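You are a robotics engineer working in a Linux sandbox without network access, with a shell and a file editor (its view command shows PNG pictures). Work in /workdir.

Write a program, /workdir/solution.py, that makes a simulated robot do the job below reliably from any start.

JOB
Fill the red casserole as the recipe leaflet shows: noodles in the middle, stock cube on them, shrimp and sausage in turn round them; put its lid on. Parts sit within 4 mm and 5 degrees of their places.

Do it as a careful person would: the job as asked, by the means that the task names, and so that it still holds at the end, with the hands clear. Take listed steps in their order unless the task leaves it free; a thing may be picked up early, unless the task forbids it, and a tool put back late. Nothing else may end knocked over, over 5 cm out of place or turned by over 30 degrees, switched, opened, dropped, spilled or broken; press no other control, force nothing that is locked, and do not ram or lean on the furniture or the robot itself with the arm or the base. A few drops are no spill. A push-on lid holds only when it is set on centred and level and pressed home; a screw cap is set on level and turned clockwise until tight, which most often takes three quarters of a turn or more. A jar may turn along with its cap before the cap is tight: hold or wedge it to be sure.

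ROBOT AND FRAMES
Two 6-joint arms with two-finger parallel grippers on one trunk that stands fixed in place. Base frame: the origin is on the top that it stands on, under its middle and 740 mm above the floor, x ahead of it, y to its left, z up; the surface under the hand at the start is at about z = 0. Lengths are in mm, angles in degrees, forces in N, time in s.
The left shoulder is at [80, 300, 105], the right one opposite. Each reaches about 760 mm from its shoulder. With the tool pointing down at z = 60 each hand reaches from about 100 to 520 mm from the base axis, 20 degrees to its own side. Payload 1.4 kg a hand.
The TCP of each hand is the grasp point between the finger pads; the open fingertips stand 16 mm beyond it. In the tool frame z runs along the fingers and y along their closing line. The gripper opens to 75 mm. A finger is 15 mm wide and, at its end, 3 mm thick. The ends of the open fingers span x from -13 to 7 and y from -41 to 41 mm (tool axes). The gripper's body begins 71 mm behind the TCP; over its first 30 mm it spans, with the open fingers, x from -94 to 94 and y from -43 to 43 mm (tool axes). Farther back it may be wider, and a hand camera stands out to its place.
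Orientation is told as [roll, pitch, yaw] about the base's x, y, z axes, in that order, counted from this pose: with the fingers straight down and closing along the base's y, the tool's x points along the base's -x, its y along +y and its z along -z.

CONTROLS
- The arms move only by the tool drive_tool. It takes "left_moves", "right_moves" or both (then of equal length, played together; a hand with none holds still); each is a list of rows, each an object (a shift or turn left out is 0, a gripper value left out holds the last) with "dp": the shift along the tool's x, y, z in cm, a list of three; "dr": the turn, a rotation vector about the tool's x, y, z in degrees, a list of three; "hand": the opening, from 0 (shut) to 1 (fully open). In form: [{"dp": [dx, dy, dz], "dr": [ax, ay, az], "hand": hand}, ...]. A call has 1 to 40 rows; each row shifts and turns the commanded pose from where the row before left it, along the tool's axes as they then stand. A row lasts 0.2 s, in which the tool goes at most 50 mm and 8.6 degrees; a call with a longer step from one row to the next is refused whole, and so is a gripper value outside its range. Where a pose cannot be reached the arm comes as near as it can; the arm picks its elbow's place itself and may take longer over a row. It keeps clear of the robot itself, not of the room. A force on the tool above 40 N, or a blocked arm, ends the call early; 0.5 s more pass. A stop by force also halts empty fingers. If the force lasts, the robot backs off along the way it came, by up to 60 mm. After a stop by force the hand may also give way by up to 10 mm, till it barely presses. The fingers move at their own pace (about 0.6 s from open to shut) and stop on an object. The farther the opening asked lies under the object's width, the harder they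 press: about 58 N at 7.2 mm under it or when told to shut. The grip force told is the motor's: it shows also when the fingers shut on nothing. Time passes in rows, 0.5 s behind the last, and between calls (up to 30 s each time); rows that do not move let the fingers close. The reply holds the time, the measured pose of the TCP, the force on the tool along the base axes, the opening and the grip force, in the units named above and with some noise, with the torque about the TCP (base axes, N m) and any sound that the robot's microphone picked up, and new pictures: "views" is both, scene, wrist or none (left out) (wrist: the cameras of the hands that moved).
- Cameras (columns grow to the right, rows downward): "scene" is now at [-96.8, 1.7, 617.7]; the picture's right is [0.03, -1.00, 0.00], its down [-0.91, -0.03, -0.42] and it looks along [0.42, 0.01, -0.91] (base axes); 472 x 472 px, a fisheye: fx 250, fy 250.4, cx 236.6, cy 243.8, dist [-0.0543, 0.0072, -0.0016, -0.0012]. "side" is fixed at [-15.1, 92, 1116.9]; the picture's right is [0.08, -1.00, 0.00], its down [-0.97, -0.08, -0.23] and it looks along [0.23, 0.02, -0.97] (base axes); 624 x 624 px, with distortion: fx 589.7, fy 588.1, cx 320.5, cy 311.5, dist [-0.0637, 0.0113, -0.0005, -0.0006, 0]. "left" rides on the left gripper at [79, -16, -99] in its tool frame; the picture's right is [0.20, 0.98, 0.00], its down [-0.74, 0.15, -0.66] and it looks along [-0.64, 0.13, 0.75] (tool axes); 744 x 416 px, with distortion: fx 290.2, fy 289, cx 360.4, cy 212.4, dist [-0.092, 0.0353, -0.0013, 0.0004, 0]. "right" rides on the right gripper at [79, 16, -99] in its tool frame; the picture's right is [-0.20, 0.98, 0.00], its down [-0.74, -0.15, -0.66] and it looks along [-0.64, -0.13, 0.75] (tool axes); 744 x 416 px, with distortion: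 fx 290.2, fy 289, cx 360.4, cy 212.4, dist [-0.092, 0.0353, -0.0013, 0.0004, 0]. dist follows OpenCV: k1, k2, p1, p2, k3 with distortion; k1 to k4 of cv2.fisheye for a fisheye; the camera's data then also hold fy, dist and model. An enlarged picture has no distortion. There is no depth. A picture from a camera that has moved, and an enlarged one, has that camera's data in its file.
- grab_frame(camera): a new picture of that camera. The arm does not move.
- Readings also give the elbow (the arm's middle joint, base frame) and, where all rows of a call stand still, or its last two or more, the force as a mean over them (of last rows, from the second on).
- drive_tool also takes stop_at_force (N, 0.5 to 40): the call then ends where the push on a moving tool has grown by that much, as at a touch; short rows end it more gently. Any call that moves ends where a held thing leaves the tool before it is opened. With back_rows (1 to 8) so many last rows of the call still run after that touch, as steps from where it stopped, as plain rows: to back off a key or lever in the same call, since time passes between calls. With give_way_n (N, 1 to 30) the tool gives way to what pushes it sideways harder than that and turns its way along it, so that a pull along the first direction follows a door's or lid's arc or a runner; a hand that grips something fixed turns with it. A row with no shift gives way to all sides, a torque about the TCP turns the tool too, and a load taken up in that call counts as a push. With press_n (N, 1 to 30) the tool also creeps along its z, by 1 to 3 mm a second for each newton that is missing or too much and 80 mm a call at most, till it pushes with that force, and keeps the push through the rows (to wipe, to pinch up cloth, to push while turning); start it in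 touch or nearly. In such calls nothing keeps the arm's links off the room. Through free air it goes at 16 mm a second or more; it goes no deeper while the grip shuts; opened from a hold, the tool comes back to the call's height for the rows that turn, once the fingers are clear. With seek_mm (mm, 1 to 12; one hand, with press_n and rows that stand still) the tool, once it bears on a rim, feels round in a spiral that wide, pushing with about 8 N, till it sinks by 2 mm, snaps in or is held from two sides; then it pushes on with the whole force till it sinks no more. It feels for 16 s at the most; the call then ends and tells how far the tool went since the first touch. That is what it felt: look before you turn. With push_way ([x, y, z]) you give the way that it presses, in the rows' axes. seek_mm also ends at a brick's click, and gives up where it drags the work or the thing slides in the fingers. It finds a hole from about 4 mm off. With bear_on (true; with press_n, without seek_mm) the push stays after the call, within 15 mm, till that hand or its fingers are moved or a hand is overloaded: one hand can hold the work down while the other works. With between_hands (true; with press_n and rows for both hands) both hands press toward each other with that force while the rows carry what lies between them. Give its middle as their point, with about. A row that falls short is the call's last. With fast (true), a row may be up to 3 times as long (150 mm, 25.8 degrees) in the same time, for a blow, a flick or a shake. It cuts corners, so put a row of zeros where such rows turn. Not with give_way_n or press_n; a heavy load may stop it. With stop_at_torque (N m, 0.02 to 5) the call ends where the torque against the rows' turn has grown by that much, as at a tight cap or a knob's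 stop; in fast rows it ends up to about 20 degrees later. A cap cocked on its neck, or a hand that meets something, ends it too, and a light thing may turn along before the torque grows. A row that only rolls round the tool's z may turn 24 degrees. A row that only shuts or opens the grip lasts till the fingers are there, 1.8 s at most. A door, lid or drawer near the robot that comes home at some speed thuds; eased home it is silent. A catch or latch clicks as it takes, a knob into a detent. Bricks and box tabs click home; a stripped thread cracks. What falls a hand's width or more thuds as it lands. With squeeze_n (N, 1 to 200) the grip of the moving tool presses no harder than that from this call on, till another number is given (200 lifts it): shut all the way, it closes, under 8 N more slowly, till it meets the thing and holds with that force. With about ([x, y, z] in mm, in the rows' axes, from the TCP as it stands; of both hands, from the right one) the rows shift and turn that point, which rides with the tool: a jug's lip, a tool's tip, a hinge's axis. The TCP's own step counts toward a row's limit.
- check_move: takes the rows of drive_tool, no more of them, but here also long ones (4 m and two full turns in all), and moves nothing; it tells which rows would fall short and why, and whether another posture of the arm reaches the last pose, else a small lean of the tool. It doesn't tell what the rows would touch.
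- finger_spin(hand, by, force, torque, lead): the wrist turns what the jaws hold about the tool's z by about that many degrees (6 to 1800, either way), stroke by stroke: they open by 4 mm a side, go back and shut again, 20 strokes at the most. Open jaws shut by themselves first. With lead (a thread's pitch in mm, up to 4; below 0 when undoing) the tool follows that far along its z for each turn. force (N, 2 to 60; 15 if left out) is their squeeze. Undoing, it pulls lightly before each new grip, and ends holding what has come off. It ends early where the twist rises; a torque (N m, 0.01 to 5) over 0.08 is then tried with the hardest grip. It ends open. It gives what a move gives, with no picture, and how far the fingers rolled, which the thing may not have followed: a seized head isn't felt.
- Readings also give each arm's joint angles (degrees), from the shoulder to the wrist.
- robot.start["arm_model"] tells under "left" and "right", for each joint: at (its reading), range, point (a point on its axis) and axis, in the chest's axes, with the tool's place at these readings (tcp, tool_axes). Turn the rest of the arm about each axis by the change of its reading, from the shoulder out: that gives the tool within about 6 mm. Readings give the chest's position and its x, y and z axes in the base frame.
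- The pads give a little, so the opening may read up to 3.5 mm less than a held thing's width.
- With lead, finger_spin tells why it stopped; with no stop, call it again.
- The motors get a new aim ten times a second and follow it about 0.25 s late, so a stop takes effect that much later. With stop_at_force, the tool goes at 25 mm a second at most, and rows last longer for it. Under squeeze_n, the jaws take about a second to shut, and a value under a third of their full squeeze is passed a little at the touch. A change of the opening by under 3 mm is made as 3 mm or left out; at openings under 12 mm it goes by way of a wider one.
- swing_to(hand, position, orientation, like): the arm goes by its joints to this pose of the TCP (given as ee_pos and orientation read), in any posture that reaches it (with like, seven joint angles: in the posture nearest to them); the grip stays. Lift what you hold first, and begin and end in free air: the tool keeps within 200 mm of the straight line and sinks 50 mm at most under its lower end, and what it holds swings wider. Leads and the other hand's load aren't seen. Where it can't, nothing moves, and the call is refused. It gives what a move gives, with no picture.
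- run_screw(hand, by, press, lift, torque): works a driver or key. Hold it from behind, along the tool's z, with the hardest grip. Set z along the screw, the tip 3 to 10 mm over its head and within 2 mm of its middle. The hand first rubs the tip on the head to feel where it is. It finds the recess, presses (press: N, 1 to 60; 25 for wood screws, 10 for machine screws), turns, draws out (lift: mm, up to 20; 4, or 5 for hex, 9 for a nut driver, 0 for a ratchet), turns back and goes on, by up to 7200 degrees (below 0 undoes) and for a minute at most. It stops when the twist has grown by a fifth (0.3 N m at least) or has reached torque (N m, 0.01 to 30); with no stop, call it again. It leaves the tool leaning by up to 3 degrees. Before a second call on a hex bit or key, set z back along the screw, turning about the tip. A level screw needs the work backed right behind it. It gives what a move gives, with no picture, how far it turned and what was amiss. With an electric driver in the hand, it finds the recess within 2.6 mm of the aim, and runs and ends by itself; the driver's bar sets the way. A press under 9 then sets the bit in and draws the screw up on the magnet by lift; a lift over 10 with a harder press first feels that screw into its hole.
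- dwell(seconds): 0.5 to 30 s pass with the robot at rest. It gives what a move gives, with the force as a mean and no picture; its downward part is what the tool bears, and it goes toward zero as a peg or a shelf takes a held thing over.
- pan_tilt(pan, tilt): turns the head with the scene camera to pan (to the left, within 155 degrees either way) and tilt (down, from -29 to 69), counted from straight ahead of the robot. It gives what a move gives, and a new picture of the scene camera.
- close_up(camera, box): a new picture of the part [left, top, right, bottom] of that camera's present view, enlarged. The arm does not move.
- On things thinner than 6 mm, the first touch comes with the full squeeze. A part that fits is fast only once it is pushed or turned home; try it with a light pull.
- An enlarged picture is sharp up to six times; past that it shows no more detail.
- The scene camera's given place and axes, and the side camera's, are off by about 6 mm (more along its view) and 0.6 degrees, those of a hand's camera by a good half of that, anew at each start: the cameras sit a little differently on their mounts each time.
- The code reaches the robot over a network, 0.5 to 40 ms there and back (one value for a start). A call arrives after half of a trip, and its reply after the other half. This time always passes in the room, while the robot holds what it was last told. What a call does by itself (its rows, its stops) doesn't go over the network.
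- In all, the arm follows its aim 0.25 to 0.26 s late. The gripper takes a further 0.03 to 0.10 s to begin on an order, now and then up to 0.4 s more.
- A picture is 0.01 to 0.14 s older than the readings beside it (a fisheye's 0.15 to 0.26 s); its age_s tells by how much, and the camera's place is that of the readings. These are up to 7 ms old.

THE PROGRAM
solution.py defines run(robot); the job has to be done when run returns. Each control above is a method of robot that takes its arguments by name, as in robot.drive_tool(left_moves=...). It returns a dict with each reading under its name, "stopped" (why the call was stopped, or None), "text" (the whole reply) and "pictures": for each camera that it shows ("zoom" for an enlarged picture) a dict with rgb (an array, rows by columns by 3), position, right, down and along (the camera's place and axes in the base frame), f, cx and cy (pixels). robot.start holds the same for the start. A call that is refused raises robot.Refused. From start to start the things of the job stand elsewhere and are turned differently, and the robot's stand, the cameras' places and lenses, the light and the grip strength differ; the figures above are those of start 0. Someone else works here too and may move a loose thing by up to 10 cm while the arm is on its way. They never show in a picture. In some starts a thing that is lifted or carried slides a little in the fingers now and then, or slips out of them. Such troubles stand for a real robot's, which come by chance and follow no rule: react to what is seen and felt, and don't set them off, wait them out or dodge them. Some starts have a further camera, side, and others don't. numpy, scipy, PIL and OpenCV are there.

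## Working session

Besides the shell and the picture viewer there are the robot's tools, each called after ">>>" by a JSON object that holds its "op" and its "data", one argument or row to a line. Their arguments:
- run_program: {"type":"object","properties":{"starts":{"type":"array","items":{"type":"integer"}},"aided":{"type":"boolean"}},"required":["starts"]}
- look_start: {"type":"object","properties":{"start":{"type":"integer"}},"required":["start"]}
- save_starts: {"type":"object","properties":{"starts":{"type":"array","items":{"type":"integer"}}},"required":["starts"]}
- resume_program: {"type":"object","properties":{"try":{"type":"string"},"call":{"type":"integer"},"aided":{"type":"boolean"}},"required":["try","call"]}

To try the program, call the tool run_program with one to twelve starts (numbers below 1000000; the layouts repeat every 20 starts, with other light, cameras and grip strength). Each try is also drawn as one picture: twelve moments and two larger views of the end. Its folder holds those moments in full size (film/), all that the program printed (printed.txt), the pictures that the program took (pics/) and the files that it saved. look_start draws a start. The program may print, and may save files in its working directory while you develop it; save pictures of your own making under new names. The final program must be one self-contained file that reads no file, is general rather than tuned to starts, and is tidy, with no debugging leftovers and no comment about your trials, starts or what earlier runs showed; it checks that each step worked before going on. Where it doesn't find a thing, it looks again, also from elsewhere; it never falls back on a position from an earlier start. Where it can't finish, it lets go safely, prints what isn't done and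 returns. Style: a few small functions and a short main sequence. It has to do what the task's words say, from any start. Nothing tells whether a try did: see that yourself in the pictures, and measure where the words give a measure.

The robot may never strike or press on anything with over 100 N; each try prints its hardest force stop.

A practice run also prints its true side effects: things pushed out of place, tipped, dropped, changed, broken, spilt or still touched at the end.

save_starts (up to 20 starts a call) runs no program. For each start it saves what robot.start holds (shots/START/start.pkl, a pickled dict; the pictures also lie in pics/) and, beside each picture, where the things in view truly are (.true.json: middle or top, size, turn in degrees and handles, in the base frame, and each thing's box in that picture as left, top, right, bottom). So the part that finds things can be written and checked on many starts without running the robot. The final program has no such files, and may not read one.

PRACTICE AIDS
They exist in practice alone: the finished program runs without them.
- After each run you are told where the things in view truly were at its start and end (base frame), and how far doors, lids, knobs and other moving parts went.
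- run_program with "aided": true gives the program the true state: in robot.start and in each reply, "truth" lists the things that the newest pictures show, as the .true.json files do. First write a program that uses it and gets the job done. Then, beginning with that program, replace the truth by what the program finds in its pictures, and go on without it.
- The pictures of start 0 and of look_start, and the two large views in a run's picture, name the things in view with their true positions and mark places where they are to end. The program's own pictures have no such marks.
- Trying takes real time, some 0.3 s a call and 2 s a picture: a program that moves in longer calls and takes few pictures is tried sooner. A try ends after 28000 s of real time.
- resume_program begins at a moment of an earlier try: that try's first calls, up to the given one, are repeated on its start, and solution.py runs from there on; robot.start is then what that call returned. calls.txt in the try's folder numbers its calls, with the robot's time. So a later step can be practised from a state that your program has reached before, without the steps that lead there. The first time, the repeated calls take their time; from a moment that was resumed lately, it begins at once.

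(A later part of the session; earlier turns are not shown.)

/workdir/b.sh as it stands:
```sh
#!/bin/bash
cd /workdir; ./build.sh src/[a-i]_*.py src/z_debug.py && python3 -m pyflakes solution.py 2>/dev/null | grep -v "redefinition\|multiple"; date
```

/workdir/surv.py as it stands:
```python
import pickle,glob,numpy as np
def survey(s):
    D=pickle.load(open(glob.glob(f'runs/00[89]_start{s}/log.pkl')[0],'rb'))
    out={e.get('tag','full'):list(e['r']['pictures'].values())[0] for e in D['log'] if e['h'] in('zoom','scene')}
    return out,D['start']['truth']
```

```bash
cd /workdir && cat src/f_plan.py src/g_scene.py
```

```text
# ---------------------------------------------------------------- planning

TRAVEL_Z = 125.0
HOVER = 28.0
TAKING_GAP, LEAVING_GAP = 5.5, 3.5     # between each finger and the thing
TOUCHING = 70                          # the cost of a grasp at which the hand has no room left
STAND = [Solid(shift(), (45, 45, 700), 45)] + [
    Solid(shift(60, y, z), half, rounding) for y in (300, -300)
    for z, half, rounding in ((0, (42, 112, 52), 12), (25, (55, 55, 25), 55), (95, (74, 74, 42), 74),
                              (175, (60, 60, 45), 60))]


def hand_points(arm, opening):
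    """Points on the gripper in the tool's axes, and the room that each is given for what is not known exactly."""
    points = list(grid((-94, -60, -26, 7), (-43, 0, 43), (-66, -100))) + [(40, 0, -95)]
    points += list(apply(arm.mount, grid((-11, 11), (-11, 11), (0, -22))))
    points += list(np.vstack([circle(32, z, 8) for z in (-135, -180)]) - [44, 0, 0])
    for side, rise in product((1, -1), (0, 6, 13, 20, 28, 36, 44, 52, 60, 68, 75)):
        outer = opening / 2 + np.interp(rise, (0, 28, 75), (3, 5.5, 23))
        back = np.interp(rise, (0, 53, 71), (-6, -52, -94))
        points += [(x, side * outer, 16 - rise) for x in np.linspace(back, 7, 3)]
    points = np.array(points)
    return points, np.interp(-points[:, 2], (0, 55, 66), (0, 1, 6))


def casserole_distance(pot, points):
    local = apply(inv(pot), points)
    z = np.minimum(local[..., 2], RIM_Z)
    radius = norm(local[..., :2], axis=-1)
    beside = np.maximum(np.interp(z, (FLOOR_Z, RIM_Z), (101, 106.5)) - radius, radius - 113)
    return np.where(local[..., 2] > RIM_Z, np.hypot(np.maximum(beside, 0), local[..., 2] - z), beside)


def room_to(solids, poses, hand, margin):
    points = apply(poses, hand)
    room = np.full(points.shape[:-2], 20.)
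    for solid in solids:
        near = (solid.distance(poses[..., :3, 3]) < 230) & (points[..., 2].min(-1) < solid.corners()[:, 2].max() + 20)
        if near.any():
            room[near] = np.minimum(room[near], (solid.distance(points[near]) - margin).min(-1))
    return room


def clearance(arm, scene, poses, opening, without=None):
    """The least room round the hand at each pose. The robot's body is known roughly, so lack of room counts less."""
    hand, margin = hand_points(arm, opening)
    points = apply(poses, hand)
    as_read = np.nan_to_num(forward(arm.origin, inverse(arm.shoulder, poses) - arm.flaws[2]))
    to_body = room_to(STAND, as_read, hand, 0)
    solids = scene.fixtures() + [thing.solid for thing in scene.things if thing is not without]
    wrist = apply(poses, [[-44, 0, -166]])[..., 0, :2] - arm.shoulder[:2, 3]
    return np.min([(np.minimum(casserole_distance(scene.pot, points), points[..., 2] + 4) - margin).min(-1),
                   room_to(solids, poses, hand, margin), np.maximum(to_body, (to_body + 16) / 3),
                   norm(wrist, axis=-1) - 105], axis=0)


def raised(poses, height):
    """The poses drawn back upward within the plane of the fingers."""
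    closing = poses[..., :3, 1]
    way = [0, 0, 1] - closing * closing[..., 2:]
    return shift(*np.moveaxis(way / way[..., 2:] * np.asarray(height)[..., None], -1, 0)) @ poses


def within_reach(arm, poses):
    """Tips the tool outward about its grasp point wherever the arm cannot hold it as asked."""
    poses = poses.copy()
    for _ in range(25):
        short = arm.spare(inverse(arm.shoulder, poses)) < 0
        if not short.any():
            break
        x, y, z = poses[short][:, :3, 3].T
        pivot = shift(x, y, z) @ turn('z', np.degrees(np.arctan2(y - arm.origin[1, 3], x - arm.origin[0, 3])))
        poses[short] = pivot @ turn('y', -2) @ inv(pivot) @ poses[short]
    return poses


def way_up(arm, poses, heights):
    """The poses at some heights above the given ones, giving the shoulders more room the higher they are."""
    poses = np.array([raised(poses, height) for height in heights])
    x, y, z = np.moveaxis(poses[..., :3, 3], -1, 0)
    x, y = x - 60, y - np.copysign(300, y)
    stretch = np.maximum(np.interp(z, (52, 105), (80, 175)) / np.hypot(x, y) - 1, 0)
    return within_reach(arm, shift(x * stretch, y * stretch) @ poses)


def column(arm, pose, top=TRAVEL_Z):
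    """The joint angles on the way up from a pose."""
    return inverse(arm.shoulder, way_up(arm, pose, np.linspace(0, max(top - pose[2, 3], 0), 9)))


def travel(arm, scene, goal, step=40):
    """Goes over everything to the given joint angles, drawn in at either end where the way is not free."""
    def drawn_in(joints):
        return np.r_[joints[0], -10, 85, np.clip(joints[1:4].sum() - 75, 40, 84), joints[4:]]

    def route(corners):
        path = np.vstack([np.linspace(a, b, 8)[1:] for a, b in zip(corners, corners[1:])])
        poses = forward(arm.shoulder, path)
        poses[:, 2, 3] = np.maximum(poses[:, 2, 3], min(TRAVEL_Z, poses[-1, 2, 3], arm.pose[2, 3]))
        poses = within_reach(arm, poses)
        path = inverse(arm.shoulder, poses)
        room = clearance(arm, scene, poses[:-1], arm.opening).min() if arm.spare(path).min() > -3 else -99
        return min(room, 15), path

    start = arm.joints
    ways = ([], [drawn_in(start)], [drawn_in(goal)], [drawn_in(start), drawn_in(goal)])
    room, path = max((route([start, *way, goal]) for way in ways), key=lambda option: option[0])
    if room < 0:
        raise Trouble(f'the {arm.name} arm has no free way')
    arm.follow(path, step)


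def rise(arm, top=TRAVEL_Z):
    for _ in range(3):
        try:
            if arm.pose[2, 3] < top - 8:
                arm.follow(column(arm, arm.pose, top)[1:], 14)
            return
        except Hindered:
            arm.back_away()


def park(arm, scene):
    if np.abs(arm.joints - arm.parked).max() > 9:
        rise(arm)
        travel(arm, scene, arm.parked)


@dataclass(eq=False)
class Grasp:
    pose: np.ndarray     # of the tool in the thing's axes
    width: float
    cost: float = 0


@cache
def grasps(kind, rough=False):
    """Ways to hold a thing: the fingers close across it and are tipped about the closing line."""
    options = []
    yaws = kind.grip_yaws + kind.rough_yaws * rough
    leans = (0, -8, 8) if kind is SAUSAGE else (0,)
    for yaw, tilt, lean in product(yaws, (0, -12, 12, -20, 20, -28, 28, -34, -41, -47), leans):
        points = apply(turn('z', -yaw), np.vstack(kind.pieces))
        low, high = points[:, 1].min(), points[:, 1].max()
        width = min(high - low, 75 - 2 * TAKING_GAP)
        middle = (points[points[:, 1] < low + .7].mean(0) + points[points[:, 1] > high - .7].mean(0)) / 2
        hand = turn('x', lean) @ turn('y', 180 + tilt) @ shift(x=4 * np.sin(np.radians(tilt)))
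        foot = apply(hand, grid((-6, 7), (-width / 2 - 4, width / 2 + 4), (16,)))[:, 2].min()
        back = (kind.tip_gap - kind.half[2] - foot) / hand[2, 2]
        pose = turn('z', yaw) @ shift(middle[0], (low + high) / 2) @ hand @ shift(z=back)
        askew = abs((yaw + 45) % 90 - 45)
        options.append(Grasp(pose, width, (tilt / 20) ** 2 + abs(lean) * .7 + askew / 5 + 8 * (yaw in kind.rough_yaws)))
    return options


def grasp_costs(arm, scene, frames, options, gap, thing):
    """How awkward each grasp is at each of the thing's frames, with the fingers `gap` off its sides."""
    poses = frames[:, None] @ np.array([grasp.pose for grasp in options])
    level_up_to = 60 if thing and thing.kind is KNOB else HOVER / 2
    spare = np.minimum(*(arm.spare(inverse(arm.shoulder, raised(poses, height))) for height in (0, level_up_to)))
    costs = np.full(spare.shape, np.inf)
    for width in {round(grasp.width) for grasp in options}:
        live = (spare > 1) & (poses[..., 2, 2] < -.6) & [round(grasp.width) == width for grasp in options]
        if live.any():
            ladder = way_up(arm, poses[live], (0, HOVER, 60, 95))
            room = clearance(arm, scene, ladder, width + 2 * gap, thing)
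            free = (arm.spare(inverse(arm.shoulder, ladder)).min(0) >= 0) & (room[1:].min(0) > 0) & (room[0] > -9)
            costs[live] = np.where(free, 40 * np.exp(-room.min(0) / 2.5) + 6 * np.exp(-spare[live] / 4), np.inf)
    return costs + (slant(poses @ DOWN) / 40) ** 2


def overhead(arm, scene, point, distances=(230, 260, 300), bearings=(25, 0)):
    """The cost of the posture that shows a point most nearly from above, and that posture."""
    oblique, spin, distance, bearing = grid(range(-30, 50, 5), range(-90, 91, 30), distances, bearings).T
    swing = np.degrees(np.arctan2(point[1] - arm.origin[1, 3], point[0] - arm.origin[0, 3]))
    sight = shift(*point) @ turn('z', swing) @ turn('y', 180 - oblique) @ turn('z', spin) @ shift(z=-distance)
    poses = sight @ turn('y', bearing) @ turn('x', 7 * arm.side) @ shift(*-arm.lens[:3, 3])
    joints = inverse(arm.shoulder, poses)
    good = (arm.spare(joints) > 2) & (poses[:, 2, 3] > TRAVEL_Z - 15)
    good[good] = clearance(arm, scene, poses[good], 75) > 12
    costs = np.where(good, np.abs(oblique) + distance / 20 + np.abs(spin) / 15 - bearing / 2 + 12, np.inf)
    return costs.min(), joints[costs.argmin()]


@dataclass(eq=False)
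class Move:
    cost: float
    thing: Thing
    arm: Arm
    frame: np.ndarray    # the thing's pose, turned as the grasp takes it
    grasp: Grasp
    goal: np.ndarray     # where that frame is to be set down

    @property
    def tool(self):
        return self.frame @ self.grasp.pose

    @property
    def opening(self):
        return self.grasp.width + 2 * TAKING_GAP

    @cached_property
    def allowed(self):
        return self.arm.allowed(column(self.arm, self.tool)[::-1], self.opening)


@dataclass(eq=False)
class Load:
    thing: Thing
    hold: np.ndarray     # its pose in the tool's axes
    width: float
    origin: np.ndarray   # where it was taken from


def possible_moves(arm, scene, thing, goals, onward=0, rough=False):
    """The least awkward ways for an arm to take a thing to one of some goals, each of which has a further cost."""
    options, frames = grasps(thing.kind, rough), thing.pose @ alike(thing.kind)
    taking = grasp_costs(arm, scene, frames, options, TAKING_GAP, thing) + [grasp.cost for grasp in options]
    tools = frames[:, None] @ np.array([grasp.pose for grasp in options])
    for move in thing.failed:
        taking += 3 + (move.arm is arm) * (8 + 25 * ((tools[..., :3, :3] * move.tool[:3, :3]).sum((2, 3)) > 2.85))
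    order = taking.min(0).argsort()[:np.clip(np.isfinite(taking.min(0)).sum(), 1, 60)]
    options, taking = [options[number] for number in order], taking[:, order]
    leaving = grasp_costs(arm, scene, goals, options, LEAVING_GAP, thing) + np.reshape(onward, (-1, 1))
    costs = taking + leaving.min(0) + overhead(arm, scene, thing.middle)[0] / 8 + 10 * (1 - thing.quality)
    return [Move(costs[way, number], thing, arm, frames[way], options[number], goals[leaving[:, number].argmin()])
            for way, number in zip(*np.unravel_index(costs.argsort(None)[:90], costs.shape))
            if costs[way, number] < np.inf]


def free_spots(scene, thing, count=4):
    """Roomy places on the board or the table, neither too near the robot nor too far, as poses of their ground."""
    points = grid(range(150, 460, 15), np.arange(-130, 330, 15) + scene.board[1, 3], (10,))
    solids = STAND + scene.walls + [other.solid for other in scene.things if other is not thing]
    solids += [Solid(pose, (radius, radius, 99), radius) for pose, radius in ((scene.pot, 140), (scene.lid, 120))]
    room = np.min([solid.distance(points) for solid in solids], axis=0) - max(thing.kind.half)
    off_edge = np.abs(Solid(scene.board, BOARD[:2] + (999,)).distance(points)) - max(thing.kind.half)
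    worth = np.minimum(room, 35) + 3 * np.minimum(off_edge - 8, 0) - norm(points[:, :2] - [290, -20], axis=1) / 12
    spots = []
    for _ in range(count):
        best = points[np.where(room > 8, worth, worth - 999).argmax()]
        spots.append(shift(*best[:2], scene.ground(best, thing.kind)))
        worth = worth - 999 * (norm(points - best, axis=1) < 60)
    return np.array(spots)


def resting(kind, spots, tipped=0):
    """The poses, by spot and in twelve turns, of a thing that is tipped about its y and just touches the ground."""
    lowest = apply(turn('y', tipped), np.vstack(kind.pieces))[:, 2].min() if tipped else -kind.half[2]
    return spots[:, None] @ turn('z', np.arange(0, 360, 30)) @ shift(z=-lowest) @ turn('y', tipped)


def detours(arms, movers, scene, thing, goals):
    """Moves to a free spot, from which the thing is easier to take on; a fallen thing is stood up there if it can be."""
    kind, spots = thing.kind, free_spots(scene, thing)
    options, frames = grasps(kind.family), resting(kind.family, spots).reshape(-1, 4, 4)
    onward = np.min([(grasp_costs(arm, scene, frames, options, TAKING_GAP, thing)
                      + grasp_costs(arm, scene, goals, options, LEAVING_GAP, thing).min(0)).min(1)
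                     for arm in arms], axis=0).reshape(len(spots), -1, 12 // np.gcd(12, kind.family.turns))
    onward = np.broadcast_to(onward.min((1, 2) if kind.upright else 1, keepdims=True), onward.shape).ravel()
    ways = ((-64, 15), (64, 15), (-56, 30), (56, 30), (0, 70)) if kind.upright else ((0, 15),)
    stops = np.vstack([resting(kind, spots, tipped).reshape(-1, 4, 4) for tipped, _ in ways])
    costs = np.concatenate([onward + cost for _, cost in ways])
    return [move for arm in movers for move in possible_moves(arm, scene, thing, stops, costs, rough=True)]


def choose_move(arms, movers, scene, things, goals):
    """The best move of one of the things by one of the movers: straight to a goal if that is easy, else a detour."""
    def best(limit):
        return next((move for move in sorted(moves, key=lambda move: move.cost)
                     if move.cost < limit and move.allowed), None)

    moves = [move for thing, arm in product(things, movers) if not thing.kind.upright
             for move in possible_moves(arm, scene, thing, goals)]
    if not best(45) and things[0].kind is not KNOB:
        moves += [move for thing in things for move in detours(arms, movers, scene, thing, goals)]
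    if not best(np.inf):
        raise Trouble(f'the {things[0].kind.name} is out of reach')
    return best(np.inf)


# ---------------------------------------------------------------- the survey by the head's camera

PLAN = np.stack(np.meshgrid(np.arange(-100, 900, 2.), np.arange(-750, 850, 2.), 0, indexing='ij'), -1)[:, :, 0]
BOARD = (150, 100, 4.5)
CASSEROLE = lathe((108, 0), (115, RIM_Z))


def from_above(view, image, z):
    return np.nan_to_num(view.sample(image, PLAN + [0, 0, z]))


def paleness(view):
    """0 on the wooden table, 1 on what is white, grey or black."""
    blue = view.logs @ np.float32([0, -1, 1])
    table = view.sample(blue, PLAN[20:140:4, 200:600:4])
    return np.clip((blue - np.nanpercentile(table, 30)) / .1 - .4, 0, 1)


def locate(*looks, yaws=(0,)):
    """The pose at which some plan views best show their patterns of 1 and -1."""
    offsets = np.arange(-190, 191, 2)
    local = grid(offsets, offsets, [0]).reshape(len(offsets), -1, 3)
    options = []
    for yaw in yaws:
        scores = 0
        for plan, pattern in looks:
            template = np.float32(pattern(apply(turn('z', -yaw), local)))
            template /= np.where(template > 0, (template > 0).sum(), (template < 0).sum())
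            scores += cv2.filter2D(plan, -1, template, borderType=cv2.BORDER_CONSTANT)
        _, score, _, (column, row) = cv2.minMaxLoc(scores)
        options.append((score, shift(*PLAN[row, column]) @ turn('z', yaw)))
    return max(options, key=lambda option: option[0])[1]


def ring(radius, width):
    def pattern(points):
        inward = radius - norm(points, axis=-1)
        return 1. * (np.abs(inward) < width / 2) - ((inward > width) & (inward < width + 20))
    return pattern


def dot(points):
    radius = norm(points, axis=-1)
    return 1. * (radius < 13) - ((radius > 24) & (radius < 50))


def slab(points):
    distance = Solid(shift(), BOARD[:2] + (99,)).distance(points)
    return 1. * ((distance < 0) & (distance > -25)) - ((distance > 0) & (distance < 14))


def find_casserole(wide, look):
    """The casserole's pose from its red rim and its handles."""
    pot = locate((from_above(wide, np.clip(wide.warmth / .2, 0, 1), RIM_Z), ring(RIM_RADIUS, 6)))
    view = look(apply(pot, circle(160, RIM_Z)))
    spins = turn('z', np.arange(-180, 0, 2))
    darkness = np.nanmean(view.sample(handle_image(view), apply(pot @ spins, handle_marks()[0])), axis=1)
    pot, marks = fit_casserole(view, pot @ spins[np.nanargmax(darkness)], 10, [10, 10, 6, .4, .4, 4])
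    if marks.shape[1] < 60:
        raise Trouble('the casserole is not in sight')
    return pot


def find_leaflets(wide, pot, board):
    """The leaning leaflets and the wall, from where the bare table ends, and the wall's x."""
    plain, pale = from_above(wide, np.abs(wide.warmth) < .05, 0) > .5, from_above(wide, paleness(wide), 0) > .5
    wood, paper = np.uint8(plain & ~pale), plain & pale
    _, labels, stats, _ = cv2.connectedComponentsWithStats(cv2.morphologyEx(wood, cv2.MORPH_OPEN, np.ones((4, 4))))
    x, y = PLAN[:, 0, 0], PLAN[0, :, 1]
    far = (((labels > 0) & (stats[labels, cv2.CC_STAT_AREA] > 700)) * x[:, None]).max(0)
    foot = np.percentile(far[np.abs(y - pot[1, 3]) < 170], 80)
    gap = (paper[(x > foot + 8) & (x < foot + 24)].mean(0) < .4) & (np.abs(y - board[1, 3]) < 190)
    gap = cv2.morphologyEx(np.uint8(gap), cv2.MORPH_OPEN, np.ones((25, 1))).ravel() > 0
    if not gap.any():
        return [leaning(foot, -900, 900)], foot
    wall = np.percentile(far[gap], 70)
    return [leaning(foot, y[gap].max(), 900), leaning(foot, -900, y[gap].min()),
            Solid(shift(wall + 50), (50, 900, 400))], wall


def leaning(foot, right, left):
    return Solid(shift(foot, (right + left) / 2) @ turn('y', 27.5) @ shift(60, 0, 153), (60, (left - right) / 2, 153))


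class Scene:
    """Where everything is. Heights count from what the casserole stands on."""

    def __init__(self, robot):
        self.robot = robot
        self.head = camera_pose(robot.pan_tilt(pan=0, tilt=55)['pictures']['scene'])
        self.correction, self.things = np.eye(4), []
        self.vantage = None      # the arm that last looked into the casserole, from how far, and its correction
        wide = self.look()
        seen = find_casserole(wide, self.look)
        self.correction = shift(z=-seen[2, 3])
        self.pot = levelled(self.correction @ seen)
        wide = self.look()
        self.find_board_and_lid(wide)
        self.walls, self.depth = find_leaflets(wide, self.pot, self.board)
        unsurveyed = self.board[1, 3] - 500, self.lid[1, 3] + 350
        self.walls += [Solid(shift(500, y), (370, 200, height)) for y, height in zip(unsurveyed, (170, 100))]

    def look(self, points=None):
        picture = close_up(self.robot, 'scene', self.correction @ self.head, points)
        return View(picture, self.correction @ camera_pose(picture))

    def find_board_and_lid(self, wide):
        pale, dark = paleness(wide), np.clip(-wide.contrast([1, 0, 0]) / .6 - .3, 0, 1)
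        self.board = locate((from_above(wide, pale * (dark < .15), 9), slab), yaws=range(-12, 13, 2))
        self.lid = locate((from_above(wide, np.maximum(pale, np.minimum(2 * dark, 1)), 12), ring(LID_RADIUS - 5, 9)),
                          (from_above(wide, dark, KNOB_Z), dot))

    def inside(self, point):
        return norm(point[:2] - self.pot[:2, 3]) < RIM_RADIUS

    def contents(self):
        return [thing for thing in self.things if self.inside(thing.middle)]

    def ground(self, point, kind):
        """The height of what a thing at this point stands on."""
        if kind is KNOB:
            return KNOB_Z - KNOB.half[2] + SEAT_Z * (norm(point[:2] - self.pot[:2, 3]) < 2 * RIM_RADIUS - 30)
        if self.inside(point):
            below = [thing.solid.distance([[*point[:2], thing.middle[2]]]) < 3
                     for thing in self.contents() if thing.kind is NOODLES and kind is not NOODLES]
            return FLOOR_Z + 2 * NOODLES.half[2] * any(below)
        beyond_board = Solid(self.board, BOARD[:2] + (999,)).distance([point])[0]
        return BOARD[2] * (int(beyond_board < 0) + int(beyond_board < .7 * min(kind.half[:2])))

    def unhidden(self, view, thing):
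        """The view without the parts in which other things or the casserole's wall may hide a thing."""
        blocks = [shape for other in self.things for shape in other.shapes(1.5)
                  if other is not thing and other.middle[2] + other.kind.half[2] > thing.middle[2]]
        if not self.inside(thing.middle):
            blocks.append(apply(self.pot, CASSEROLE))
        elif not self.inside(view.pose[:3, 3]) and thing.middle[2] < RIM_Z:
            view.clear &= view.silhouette([apply(self.pot, circle(RIM_RADIUS - 5, RIM_Z))])
        view.clear &= ~view.silhouette(blocks)
        return view

    def fixtures(self):
        """What the hand keeps clear of, besides the loose things and the casserole's wall."""
        handles = [Solid(self.pot @ shift(0, y, HANDLE_Z), (37, 21, 8), 10) for y in (131, -131)]
        return self.walls + handles + [Solid(self.board, BOARD[:2] + (5,)),
                                       Solid(self.lid, (LID_RADIUS, LID_RADIUS, 32), LID_RADIUS)]

    def new_things(self, view, known):
        """The things on the table that a view shows whole, besides those known."""
        hidden = [wall.corners() for wall in self.walls] + [apply(self.pot, CASSEROLE)]
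        hidden += [shape for thing in known for shape in thing.shapes(2)]
        found = find_things(view, view.clear & ~view.silhouette(hidden), self.ground)
        return [thing for thing in found if view.shows(np.vstack(thing.shapes(8))).all()]

    def scan(self, y, known):
        """Adds the things on a strip of the table to those known."""
        for near in (60, (self.depth - 20) / 2):
            view = self.look(grid((near, near + (self.depth + 20) / 2), (y - 190, y + 190), (15,)))
            known = known + self.new_things(view, known)
        return known

    def follow_casserole(self, wide):
        """Notes where the casserole is now; tells whether it has been moved."""
        pot = levelled(find_casserole(wide, self.look))
        pot = min(pot @ turn('z', [0, 180]), key=lambda pose: difference(pose, self.pot)[1]) @ shift(z=-pot[2, 3])
        if np.less(difference(pot, self.pot), (3, 2)).all():
            return False
        for thing in self.contents():
            thing.pose = pot @ inv(self.pot) @ thing.pose
        self.pot = pot
        return True

    def survey(self):
        """Finds the things on the table anew; those that have not moved keep what the hands have learnt of them."""
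        wide, contents = self.look(), self.contents()
        self.follow_casserole(wide)
        self.find_board_and_lid(wide)
        found = []
        for y in self.board[1, 3] + np.array([-45, 250, 530, -200]):
            found = self.scan(y, found)
            families = [thing.kind.family for thing in found + contents]
            if all(families.count(kind) >= len(places) for kind, places in RECIPE):
                break
        for number, thing in enumerate(found):
            thing.surveyed = thing.pose
            for old in self.things:
                if old.kind.family is thing.kind.family and old.surveyed is not None:
                    if norm((old.surveyed - thing.pose)[:2, 3]) < 2.5:
                        found[number] = old
        self.things = found + contents
```

```bash
cd /workdir && cat src/h_moves.py src/i_main.py src/z_debug.py; cat lg2.py; cat t11.py
```

```text
# ---------------------------------------------------------------- looking with the hands

def around(point, radius):
    return point + grid((-radius, radius), (-radius, radius), (-radius / 3, radius / 3))


def look_down(arm, scene, point, radius, distances=(230, 260, 300)):
    cost, joints = overhead(arm, scene, point, distances)
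    if cost == np.inf:
        raise Trouble(f'the {arm.name} hand has no view from above')
    rise(arm)
    if arm.opening < 70:
        arm.grip(75)
    travel(arm, scene, joints)
    return arm.look(around(point, radius))


def best_placed(arms, scene, point, at_hand=None):
    """The arm with the best view of a point from high above; the other one is parked."""
    chosen = min(arms, key=lambda arm: overhead(arm, scene, point, (330,))[0] + 8 * (arm is not at_hand))
    for arm in arms:
        if arm is not chosen:
            park(arm, scene)
    return chosen


def casserole_in(view, scene):
    """The casserole's pose in a hand's view, which has to be about where it is believed to be."""
    pot, marks = fit_casserole(view, scene.pot, 12, [5, 5, 2, .3, .3, 1.5])
    print('  ring', untwist(inv(scene.pot) @ pot).round(1), marks.shape[1])  # DEBUG
    if marks.shape[1] < 20 or np.greater(difference(pot, scene.pot), (6, 3)).any():
        raise Trouble('the casserole is not where it was')
    return pot


def refit(view, thing, reach):
    """Corrects the pose of a thing that lies level; tells whether it is there."""
    pose, quality = fit_thing([view], thing.kind, thing.pose, [4, 4, .4, .3, .3, 8], reach)
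    if quality > .5:
        thing.pose, thing.quality = pose, quality
    return quality > .5


def inspect(arms, scene, at_hand=None):
    """Looks into the casserole, from a second height if need be, and measures each thing in it."""
    middle, expected = scene.pot[:3, 3], scene.contents()
    arm = best_placed(arms, scene, middle, at_hand)
    for distance in (330, 290):
        view = look_down(arm, scene, middle, 125, (distance,))
        correction = scene.pot @ inv(casserole_in(view, scene))
        view.pose = correction @ view.pose
        found = [thing for thing in expected if refit(view, thing, 7)]
        if len(found) < len(expected) or not at_hand:
            free = view.silhouette([apply(scene.pot, circle(RIM_RADIUS - 6, RIM_Z))]) & view.clear
            free &= ~view.silhouette([shape for thing in found for shape in thing.shapes(2)])
            found += find_things(view, free, scene.ground)
        if len(found) >= len(expected):
            break
    scene.things = [thing for thing in scene.things if thing not in expected] + found
    scene.vantage = arm, distance, correction
    for thing in found:
        view = arm.look(around(thing.middle, max(thing.kind.half) + 8))
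        view.pose = correction @ view.pose
        refit(scene.unhidden(view, thing), thing, 4)


def search(arms, scene, kind):
    """Looks with the hands for things that the head does not see: all round the casserole and over the board."""
    spots = [*apply(scene.pot, circle(165, 15, 6)), *apply(scene.board, grid((0, -120, 150, 280), (0, -120), (15,)))]
    for spot in spots:
        arm = best_placed(arms, scene, spot)
        if overhead(arm, scene, spot, (330,))[0] < np.inf:
            view = look_down(arm, scene, spot, 130, (330,))
            scene.things += scene.new_things(view, scene.things)
        found = [thing for thing in scene.things if thing.kind.family is kind and not scene.inside(thing.middle)]
        if found:
            park(arm, scene)
            return found
    raise Trouble(f'no {kind.name} is to be seen')


def size_up(arm, scene, thing):
    """Looks down on a thing, and corrects its pose and those of its neighbours."""
    view = look_down(arm, scene, thing.middle, max(thing.kind.half) + 40)
    before = thing.middle
    starts = guesses(view, thing.kind.family, before, 16, scene.ground)
    kind, pose, quality = recognise([view], [(thing.kind, thing.pose)] + starts)
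    print('  size', kind.name, (pose[:3, 3] - before).round(1), round(quality, 2))  # DEBUG
    if quality < .4:
        raise Trouble(f'the {kind.name} is not where it was')
    thing.kind, thing.pose, thing.quality = kind, pose, quality
    for other in scene.things:
        if other is not thing and norm(other.middle - before) < 100 and not scene.inside(other.middle):
            guess = shift(*(thing.middle - before)[:2]) @ other.pose
            pose, quality = fit_thing([view], other.kind, guess, [6, 6, .5, .2, .2, 10], 9)
            if quality > .5:
                other.pose = pose
    return view


# ---------------------------------------------------------------- handling

def hover(arm, scene, tool, opening):
    """Brings the hand, opened as far as given, to just above a tool pose."""
    path = column(arm, raised(tool, HOVER))
    rise(arm)
    travel(arm, scene, path[-1])
    arm.grip(opening)
    arm.follow(path[-2::-1], 14)
    with suppress(Hindered):
        arm.settle(raised(tool, HOVER), 2)


def descend(arm, tool, pause=3):
    """Goes down to a tool pose, taking aim once more at a height above it."""
    try:
        arm.line(raised(tool, pause + 2))
        arm.settle(raised(tool, pause), 2 if pause < 5 else 1)
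        arm.settle(tool)
    except Hindered:
        if norm((arm.pose - tool)[:3, 3] * [1, 1, .6]) > 4.5:
            raise


def reach_for(arms, scene, move, goals):
    """Brings the hand over a thing, measures it from two sides and plans anew until the plan holds."""
    arm, thing = move.arm, move.thing
    top = size_up(arm, scene, thing)
    for _ in range(4):
        move = choose_move(arms, [arm], scene, [thing], goals)
        hover(arm, scene, move.tool, move.opening)
        near = arm.look(around(thing.middle, max(thing.kind.half) + 16))
        views, planned = [scene.unhidden(view, thing) for view in (top, near)], thing.kind
        others = [guess for guess in guesses(top, planned.family, thing.middle, 5, scene.ground)
                  if guess[0] is not planned]
        kind, pose, quality = recognise(views, [(planned, thing.pose)] + others)
        frame = nearest_alike(kind, pose, move.frame)
        print('  hover', kind.name, bool(kind.upright), untwist(inv(move.frame) @ frame).round(1), 'tilt', slant(pose).round(), 'q', round(quality, 2), 'cost', round(move.cost), 'tool', slant(move.tool @ DOWN).round())  # DEBUG
        if quality < .4:
            raise Trouble(f'the {kind.name} is not where it was')
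        if kind.turns > 4 and slant(pose) < 5:
            frame = shift(*(frame - move.frame)[:3, 3]) @ move.frame
        thing.kind, thing.pose = kind, pose
        if kind is planned and np.less(difference(frame, move.frame), (6, 8)).all():
            if grasp_costs(arm, scene, frame[None], [move.grasp], TAKING_GAP, thing).min() < TOUCHING:
                return replace(move, frame=frame)
    raise Trouble(f'the fingers have no room beside the {thing.kind.name}')


def take(scene, move):
    """Grips the thing below the hand and checks the grip."""
    arm, thing, grasp = move.arm, move.thing, move.grasp
    descend(arm, move.tool)
    arm.grip(0, squeeze_n=thing.kind.squeeze)
    print('  grip', round(arm.opening, 1), 'of', round(grasp.width, 1), 'left', untwist(inv(move.tool) @ arm.pose).round(1))  # DEBUG
    if not 2 * min(thing.kind.half[:2]) - 7 < arm.opening < grasp.width + 3:
        arm.grip(move.opening)
        raise Trouble(f'the fingers missed the {thing.kind.name}')
    hold = inv(arm.pose) @ move.frame
    hold[1, 3] = inv(grasp.pose)[1, 3]
    arm.load = Load(thing, hold, arm.opening, move.frame)
    scene.things = [other for other in scene.things if other is not thing]


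def check_load(arm, view):
    """Notes whether the load has slid in the fingers; a small change is put down to the picture."""
    load = arm.load
    if arm.opening < load.width - 9:
        raise Trouble(f'the {load.thing.kind.name} has slipped out')
    pose, quality = fit_thing([view], load.thing.kind, arm.pose @ load.hold, [4, 4, 3, 5, 5, 5], 9)
    print('  held', untwist(inv(load.hold) @ inv(arm.pose) @ pose).round(1), round(quality, 2), round(arm.opening, 1))  # DEBUG
    if quality > .6 and np.greater(difference(pose, arm.pose @ load.hold), (6, 10)).any():
        print('  SLID')  # DEBUG
        load.hold = inv(arm.pose) @ pose


def set_down(arm, scene, goal, error):
    """Carries the load to a pose, allowing for the error with which the arm meets it, and lets go of it there."""
    load, kind = arm.load, arm.load.thing.kind
    top, aim = TRAVEL_Z + 40 * (kind is KNOB), about(goal, error)
    rise(arm, top)
    travel(arm, scene, column(arm, aim @ inv(load.hold), top)[-1], 25)
    view = arm.look()
    check_load(arm, view)
    if scene.inside(goal[:3, 3]):
        casserole_in(view, scene)
    if grasp_costs(arm, scene, goal[None], [Grasp(inv(load.hold), load.width)], 0, None).min() > TOUCHING:
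        raise Trouble(f'the {kind.name} sits too badly in the fingers')
    tool = aim @ inv(load.hold)
    arm.follow(column(arm, raised(tool, HOVER * .6), top)[-2::-1], 12)
    descend(arm, tool, 11 if kind is KNOB else 3)
    print('  down', untwist(inv(aim) @ arm.pose @ load.hold).round(1), 'error', untwist(error)[[0, 1, 5]].round(1))  # DEBUG
    NOTE('down', arm, goal, aim @ inv(goal), load)  # DEBUG
    let_go(arm)
    scene.things.append(Thing(kind, goal))


def let_go(arm):
    arm.load = None
    arm.grip(min(arm.opening + 2 * LEAVING_GAP + 1, 75))
    arm.line(raised(arm.pose, HOVER / 2), 8)
    rise(arm)


def put_aside(arm, scene):
    """Sets the load down on a free spot, or else where it was taken from."""
    load = arm.load
    goals = np.array([load.origin])
    if load.thing.kind is not KNOB:
        goals = np.vstack([resting(load.thing.kind, free_spots(scene, load.thing)).reshape(-1, 4, 4), goals])
    costs = grasp_costs(arm, scene, goals, [Grasp(inv(load.hold), load.width)], LEAVING_GAP, None)
    tool = shift(z=1) @ (goals[costs.argmin()] if costs.min() < TOUCHING else load.origin) @ inv(load.hold)
    top = TRAVEL_Z + 40 * (load.thing.kind is KNOB)
    path = column(arm, tool, top)
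    rise(arm, top)
    travel(arm, scene, path[-1], 25)
    arm.follow(path[-2::-1], 10)
    let_go(arm)


def clear_away(arms, scene):
    """Frees the hands, whatever they were doing, and parks them."""
    for arm, _ in product(arms, range(3)):
        try:
            if arm.load and arm.opening > 8:
                put_aside(arm, scene)
            arm.load = None
            park(arm, scene)
        except Trouble as trouble:
            print('While clearing away:', trouble)
            with suppress(Trouble):
                arm.back_away()


def transfer(arms, scene, things, goals):
    """Takes one of the things to one of the goals, or nearer to that. The arms are parked at first.

    A thing in the casserole is known better than the arm meets it, so it is moved by just what it lacks.
    """
    move = choose_move(arms, arms, scene, things, goals)
    print(' move', move.thing.kind.name, move.thing.middle.round(), move.arm.name, round(move.cost), '->', move.goal[:3, 3].round(), slant(move.goal).round())  # DEBUG
    known, error = move.thing.pose, np.eye(4)
    try:
        move = reach_for(arms, scene, move, goals)
        take(scene, move)
    except Trouble:
        move.thing.failed.append(move)
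        raise
    known = nearest_alike(move.thing.kind, known, move.frame)
    if scene.inside(known[:3, 3]) and np.less(difference(known, move.frame), (8, 9)).all():
        error = shift(*(move.frame - known)[:2, 3]) @ turn('z', heading(move.frame @ inv(known)))
    set_down(move.arm, scene, move.goal, error)
    return move


def push_home(arms, scene, thing, place):
    """Pushes a noodle block toward its place with the shut fingers, where it sticks out most; gives the arm, if any."""
    now = inv(place) @ nearest_alike(NOODLES, thing.pose, place)
    faces = [turn('z', yaw) @ shift(along, depth) for yaw, depth, alongs in
             ((90, 23, (-30, 0, 30)), (-90, 23, (-30, 0, 30)), (0, 45, (0,)), (180, 45, (0,))) for along in alongs]
    proud = np.array([(inv(face) @ now @ face)[1, 3] for face in faces])
    worth = proud * [1.3 if min(np.abs(face[:2, 3])) < 1 else 1 for face in faces]
    for number in np.argsort(-worth)[:3]:
        end = place @ faces[number] @ shift(y=FINGER_BACK)
        frames = end @ shift(y=proud[number] + 4) @ alike(BLADE)
        costs = np.array([grasp_costs(arm, scene, frames, grasps(BLADE), 0, None) for arm in arms])
        if proud[number] > 1 and costs.min() < TOUCHING:
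            which, way, tilt = np.unravel_index(costs.argmin(), costs.shape)
            arm, blade = arms[which], alike(BLADE)[way] @ grasps(BLADE)[tilt].pose
            print(' push', arm.name, faces[number][:2, 3].round(), proud[number].round(1), costs.min().round())  # DEBUG
            start = frames[way] @ grasps(BLADE)[tilt].pose
            hover(arm, scene, start, 0)
            descend(arm, start)
            arm.line(end @ shift(y=1.2) @ blade, 3)
            arm.settle(end @ blade)
            arm.line(start, 6)
            rise(arm)
            thing.pose = place @ faces[number] @ shift(y=-proud[number]) @ inv(faces[number]) @ now
            return arm
    return None


# ---------------------------------------------------------------- the job

def misfit(thing, place):
    """How far a thing is from a place, as a share of what the job allows."""
    offset = inv(place) @ nearest_alike(thing.kind, thing.pose, place)
    askew = 0 if thing.kind is SAUSAGE else abs(heading(offset))
    return max(norm(offset[:2, 3]) / 4, askew / 5, slant(offset) / 10, 9 * bool(thing.kind.upright))


def open_step(scene, limits):
    """The first kind in the recipe that is not yet in place: the numbers of its open places, and the things for them."""
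    for kind, places in RECIPE:
        spare, numbers = [thing for thing in scene.things if thing.kind.family is kind], []
        for number, place in enumerate(scene.pot @ places):
            good = [thing for thing in spare if misfit(thing, place) < limits[kind, number]]
            if good:
                spare.remove(good[0])
                limits[kind, number] = max(limits[kind, number], .8)
            else:
                numbers.append(number)
        if numbers:
            return kind, numbers, spare
    return None


def fill_one(arms, scene, limits, kind, numbers, spare):
    """Puts right a thing that lies wrongly in the casserole, or else fetches the next one."""
    places = scene.pot @ dict(RECIPE)[kind][numbers]
    strays = [thing for thing in spare if scene.inside(thing.middle)]
    paired = kind is NOODLES and sum(thing.kind is NOODLES for thing in scene.contents()) > len(strays[:1])
    if strays:
        thing, nearest = min(product(strays, range(len(places))), key=lambda pair: misfit(pair[0], places[pair[1]]))
        spare, places = [thing], places[[nearest]]
        limits[kind, numbers[nearest]] += .04
        pusher = paired and misfit(thing, places[0]) < 4 and push_home(arms, scene, thing, places[0])
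        if pusher:
            return inspect(arms, scene, pusher)
    if paired:     # a finger needs room between the two blocks
        places = shift(*(places[:, :3, 3] - scene.pot[:3, 3]).T * [[.38], [.38], [0]]) @ places
    move = transfer(arms, scene, spare or search(arms, scene, kind), np.vstack(places[:, None] @ alike(kind)))
    if strays or scene.inside(move.goal[:3, 3]):
        inspect(arms, scene, move.arm)


def fill(arms, scene):
    limits = {(kind, number): .6 for kind, places in RECIPE for number in range(len(places))}
    troubles, unsure = 0, False
    for _ in range(60):
        try:
            clear_away(arms, scene)
            scene.survey()
            if unsure:
                inspect(arms, scene)
                clear_away(arms, scene)
            unsure, step = False, open_step(scene, limits)
            print(' '.join(f'{t.kind.name[:2]}{min(misfit(t, p) for p in scene.pot @ dict(RECIPE)[t.kind.family]):.2f}' for t in scene.contents() if t.kind.family in dict(RECIPE)))  # DEBUG
            if not step:
                return
            fill_one(arms, scene, limits, *step)
        except Trouble as trouble:
            print('Looking again:', trouble)
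            troubles, unsure = troubles + 1, True
            if troubles > 14:
                raise
    raise Trouble('the parts did not all come to their places')


def knob_on_casserole(scene, seat):
    """The lid's knob as it is seen from where the filling was measured, or None if it is not over the casserole."""
    arm, distance, correction = scene.vantage
    view = look_down(arm, scene, scene.pot[:3, 3], 125, (distance,))
    view.pose = correction @ view.pose
    knob = Thing(*recognise([view], guesses(view, KNOB, seat[:3, 3], 60, scene.ground)))
    view = arm.look(around(knob.middle, 28))
    view.pose = correction @ view.pose
    return knob if refit(view, knob, 4) else None


def put_lid_on(arms, scene):
    for attempt in range(8):
        try:
            clear_away(arms, scene)
            seat = scene.pot @ shift(z=SEAT_Z + KNOB_Z)
            knob = knob_on_casserole(scene, seat) if attempt else None
            print(' lid', knob and ((knob.pose - seat)[:3, 3], knob.quality))  # DEBUG
            if knob and norm((knob.pose - seat)[:2, 3]) < 2 + .15 * attempt:
                return
            clear_away(arms, scene)
            if not knob:
                scene.survey()
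                knob, seat = Thing(KNOB, scene.lid @ shift(z=KNOB_Z)), scene.pot @ shift(z=SEAT_Z + KNOB_Z)
            scene.things = [thing for thing in scene.things if thing.kind is not KNOB]
            transfer(arms, scene, [knob], seat @ shift(z=-1.5) @ alike(KNOB))
        except Trouble as trouble:
            print('Looking again:', trouble)
    raise Trouble('the lid is not seated')


def calibrated(arms, scene):
    """The arms that could be calibrated, each in a time in which the casserole stood still."""
    ready = []
    for arm, _ in product(arms, range(3)):
        if arm not in ready:
            try:
                calibrate(arm, scene)
                ready.append(arm)
            except Trouble as trouble:
                print('Looking again:', trouble)
            clear_away(arms, scene)
            if scene.follow_casserole(scene.look()) and arm in ready:
                ready.remove(arm)
            if arm not in ready:
                arm.flaws = FLAWS.copy()
    if not ready:
        raise Trouble('no arm could be calibrated')
    return ready


def run(robot):
    arms, scene = [Arm(robot, 'left'), Arm(robot, 'right')], None
    try:
        for arm in arms:
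            arm.follow([arm.parked * [0, 1, 1, 1, 1, 1], arm.parked])
        scene = Scene(robot)
        ready = calibrated(arms, scene)
        fill(ready, scene)
        put_lid_on(ready, scene)
        print('The casserole is filled and its lid is on.')
    except (Trouble, robot.Refused) as trouble:
        print('Not done:', trouble)
    if scene:
        clear_away(arms, scene)


# ---------------------------------------------------------------- DEBUG harness
import builtins, pickle, sys, time, traceback
np.set_printoptions(precision=1, suppress=True, linewidth=200)
CALLS, NOTES = [], []
def NOTE(tag, arm, goal, error, load):
    NOTES.append(dict(n=STATE['n'], tag=tag, arm=arm.name, tool=arm.pose, goal=goal, error=error, hold=load.hold, kind=load.thing.kind.name))
LOG, STATE = [], dict(n=0, clock=0, scene=None, truth=None)
def print(*a):
    builtins.print(f"[{STATE['n']} {STATE['clock']:.0f}]", *a)
class Spy:
    def __init__(s, robot): s.r = robot; s.start = robot.start; s.Refused = robot.Refused
    def __getattr__(s, name):
        def f(**k):
            STATE['n'] += 1
            r = getattr(s.r, name)(**k)
            STATE['clock'] = r.get('clock', STATE['clock'])
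            if name == 'close_up': STATE['truth'] = r.get('truth')
            CALLS.append((STATE['n'], name, STATE['clock'], r.get('truth'), {x: r.get(x) for x in ('left_opening', 'right_opening', 'left_force', 'right_force')}))
            return r
        return f
def _log(view, **more):
    sc = STATE['scene']; names = [f.name for f in traceback.extract_stack()[-6:-2]]
    kd = lambda k: (k.name, bool(k.upright))
    LOG.append(dict(n=STATE['n'], by=names, pose=view.pose, focal=view.focal, centre=view.centre, truth=STATE['truth'], pot=getattr(sc, 'pot', None),
                    board=getattr(sc, 'board', None), lid=getattr(sc, 'lid', None), things=[(kd(t.kind), t.pose) for t in sc.things], **more))
    return view
_look, _slook, _run = Arm.look, Scene.look, run
def look(self, points=None):
    v = _look(self, points)
    return _log(v, arm=self.name, tool=self.pose, opening=self.opening, at=None if points is None else points.mean(0), motors=self.motors, flaws=self.flaws.copy(), mount=self.mount,
                load=self.load and ((self.load.thing.kind.name, bool(self.load.thing.kind.upright)), self.load.hold))
def slook(self, points=None):
    STATE['scene'] = self
    return _log(_slook(self, points), arm=None)
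Arm.look, Scene.look = look, slook
def run(robot):
    try:
        _run(Spy(robot))
    except Exception:
        builtins.print(traceback.format_exc())
    print('cpu', round(time.process_time()), 'pot', STATE['scene'].pot[:3, 3], heading(STATE['scene'].pot))
    pickle.dump(LOG, open('log.pkl', 'wb')); pickle.dump((CALLS, NOTES), open('calls.pkl', 'wb'))
from lg import *
KN['casserole lid']=KNOB
def kind_of(kd):
    k={k.name:k for k in (NOODLES,SHRIMP,SAUSAGE,CUBE,KNOB,HOLED_ROUND,PEPPER)}[kd[0]]
    return POSTURES[k][1] if kd[1] else k
class Run:
    def __init__(s,name):
        s.dir=f'/workdir/runs/{name}';s.log=pickle.load(open(s.dir+'/log.pkl','rb'));s.by={l['n']:l for l in s.log}
        for l,f in zip(s.log,sorted(glob.glob(s.dir+'/pics/*_zoom.png'),key=lambda f:int(f.split('/')[-1].split('_')[0]))): l['file']=f
        s.pot0=[l['pot'] for l in s.log if l['pot'] is not None][0]
        T=[t for l in s.log for t in (l['truth'] or []) if t['name']=='red casserole']
        if T: P=shift(*T[0]['centre'][:2])@turn('z',T[0]['yaw']);P=min(P@turn('z',[0,180]),key=lambda p:difference(p,s.pot0)[1]);s.T=shift(*(s.pot0-P)[:3,3])   # truth -> program frame (shift only)
        if T: s.Tr=s.pot0@inv(P)
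    def view(s,n):
        l=s.by[n];rgb=cv2.imread(l['file'])[...,::-1]
        st=cv2.imread(f"{s.dir}/pics/000_{l.get('arm') or 'scene'}.png")[...,::-1];st=st[st.min(2)>40]
        return View(dict(neutral=np.median(np.log(st+12.)@WARM),rgb=rgb,f=l['focal'],cx=l['centre'][0],cy=l['centre'][1]),l['pose'],[apply(l['tool'],f) for f in fingers(l['opening'])] if l.get('arm') else [])
    def truth(s,n,rot=True):
        return [(KN[t['name']],(s.Tr if rot else s.T)@shift(*t['centre'])@turn('z',t['yaw']),t['tilt']) for t in s.by[n]['truth'] if t['name'] in KN]
    def scene(s,n):
        l=s.by[n];sc=Scene.__new__(Scene);sc.pot,sc.board,sc.lid=l['pot'],l['board'],l['lid'];sc.things=[Thing(kind_of(k),p) for k,p in l['things']];sc.walls=[];return sc
def rebuild(R):
    sc=Scene.__new__(Scene);l=R.log[3];sc.pot=R.pot0;wide=R.view(R.log[2]['n']);sc.things=[]
    sc.find_board_and_lid(wide);sc.walls,sc.depth=find_leaflets(wide,sc.pot,sc.board);return sc,wide
# offline planning on the surveyed scenes
from lg import *
from surv import survey
class Fake:
    def __init__(s,S): s.S=S;s.start=dict(pictures=dict(scene=S['full']));s.seq=['all','pot','all','near','far']
    def pan_tilt(s,**k): return dict(pictures=dict(scene=s.S['full']))
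    def close_up(s,**k): return dict(pictures=dict(zoom=s.S[s.seq.pop(0)]))
Arm.allowed=lambda *a:True
def mkarm(name):
    a=Arm.__new__(Arm);a.name=name;a.side=1 if a.name=='left' else -1;a.origin=shift(60,300*a.side,105);a.flaws=FLAWS.copy();a.opening=75
    a.mount=pickle.load(open('runs/013_start1/log.pkl','rb'))['log'][0 if name=='left' else -1]['mount'];return a
if __name__=='__main__':
  arms=[mkarm(n) for n in('left','right')]
  for s in map(int,sys.argv[1:]):
    S,T=survey(s);sc=Scene(Fake(S));sc.things=sc.scan(0,[]);out=[];t0=time.time()
    for t in sc.things:   # true postures
        m=min(T,key=lambda x:norm(x['centre'][:2]-t.middle[:2]))
        if t.kind.upright and m['tilt']<50: t.kind=t.kind.upright;t.pose=shift(*t.middle[:2],m['centre'][2])@turn('z',m['yaw'])
    limits={(k,n):.6 for k,p in RECIPE for n in range(len(p))}
    for i in range(22):
        step=open_step(sc,limits)
        if not step: break
        kind,numbers,spare=step;places=sc.pot@dict(RECIPE)[kind][numbers];real=places
        if kind is NOODLES and len(numbers)==1: places=shift(*(places[:,:3,3]-sc.pot[:3,3]).T*[[.38],[.38],[0]])@places
        try: m=choose_move(arms,arms,sc,spare,np.vstack(places[:,None]@alike(kind)))
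        except Trouble as e: out.append(f'FAIL {[x.middle.round() for x in spare]}');break
        ins=sc.inside(m.goal[:3,3]);out.append(f"{kind.name[:2]}{m.arm.name[0].upper()}{m.cost:.0f}"+('' if ins else f'>{slant(m.goal):.0f}'))
        m.thing.pose=m.goal
        if kind is NOODLES and ins and len(numbers)==1: m.thing.pose=real[0]
        if slant(m.goal)>40: m.thing.kind=kind;p=m.goal[:3,3];m.thing.pose=shift(*p[:2],sc.ground(p,kind)+kind.half[2])
    k=Thing(KNOB,sc.lid@shift(z=KNOB_Z))
    try: m=choose_move(arms,arms,sc,[k],sc.pot@shift(z=SEAT_Z+KNOB_Z)@alike(KNOB));out.append(f'lid{m.arm.name[0]}{m.cost:.0f}')
    except Trouble: out.append('LIDFAIL')
    print(s,' '.join(out),'t%.0f'%(time.time()-t0),flush=True)
```

```bash
cd /workdir && ./b.sh; timeout 500 python t11.py 20 22 25
```

```text
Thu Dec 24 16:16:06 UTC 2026
20 noR7 noR55>0 noL18 shR25 shL26 shL26 shL36 saR11 saL11 saR12 saR27>64 saL14 stR34>64 stL13 lidl4 t35
22 noL6 noR24 shL26 shL36 shR44>0 shL26 shR58>0 shL37 saL11 saL13 saR20 saR25 stR15 lidl4 t25
25 noL6 noR21 shL30 shL36 shR37 shR56>0 shL27 saR11 saL12 saL13 saR13 stR16 lidl4 t25
```

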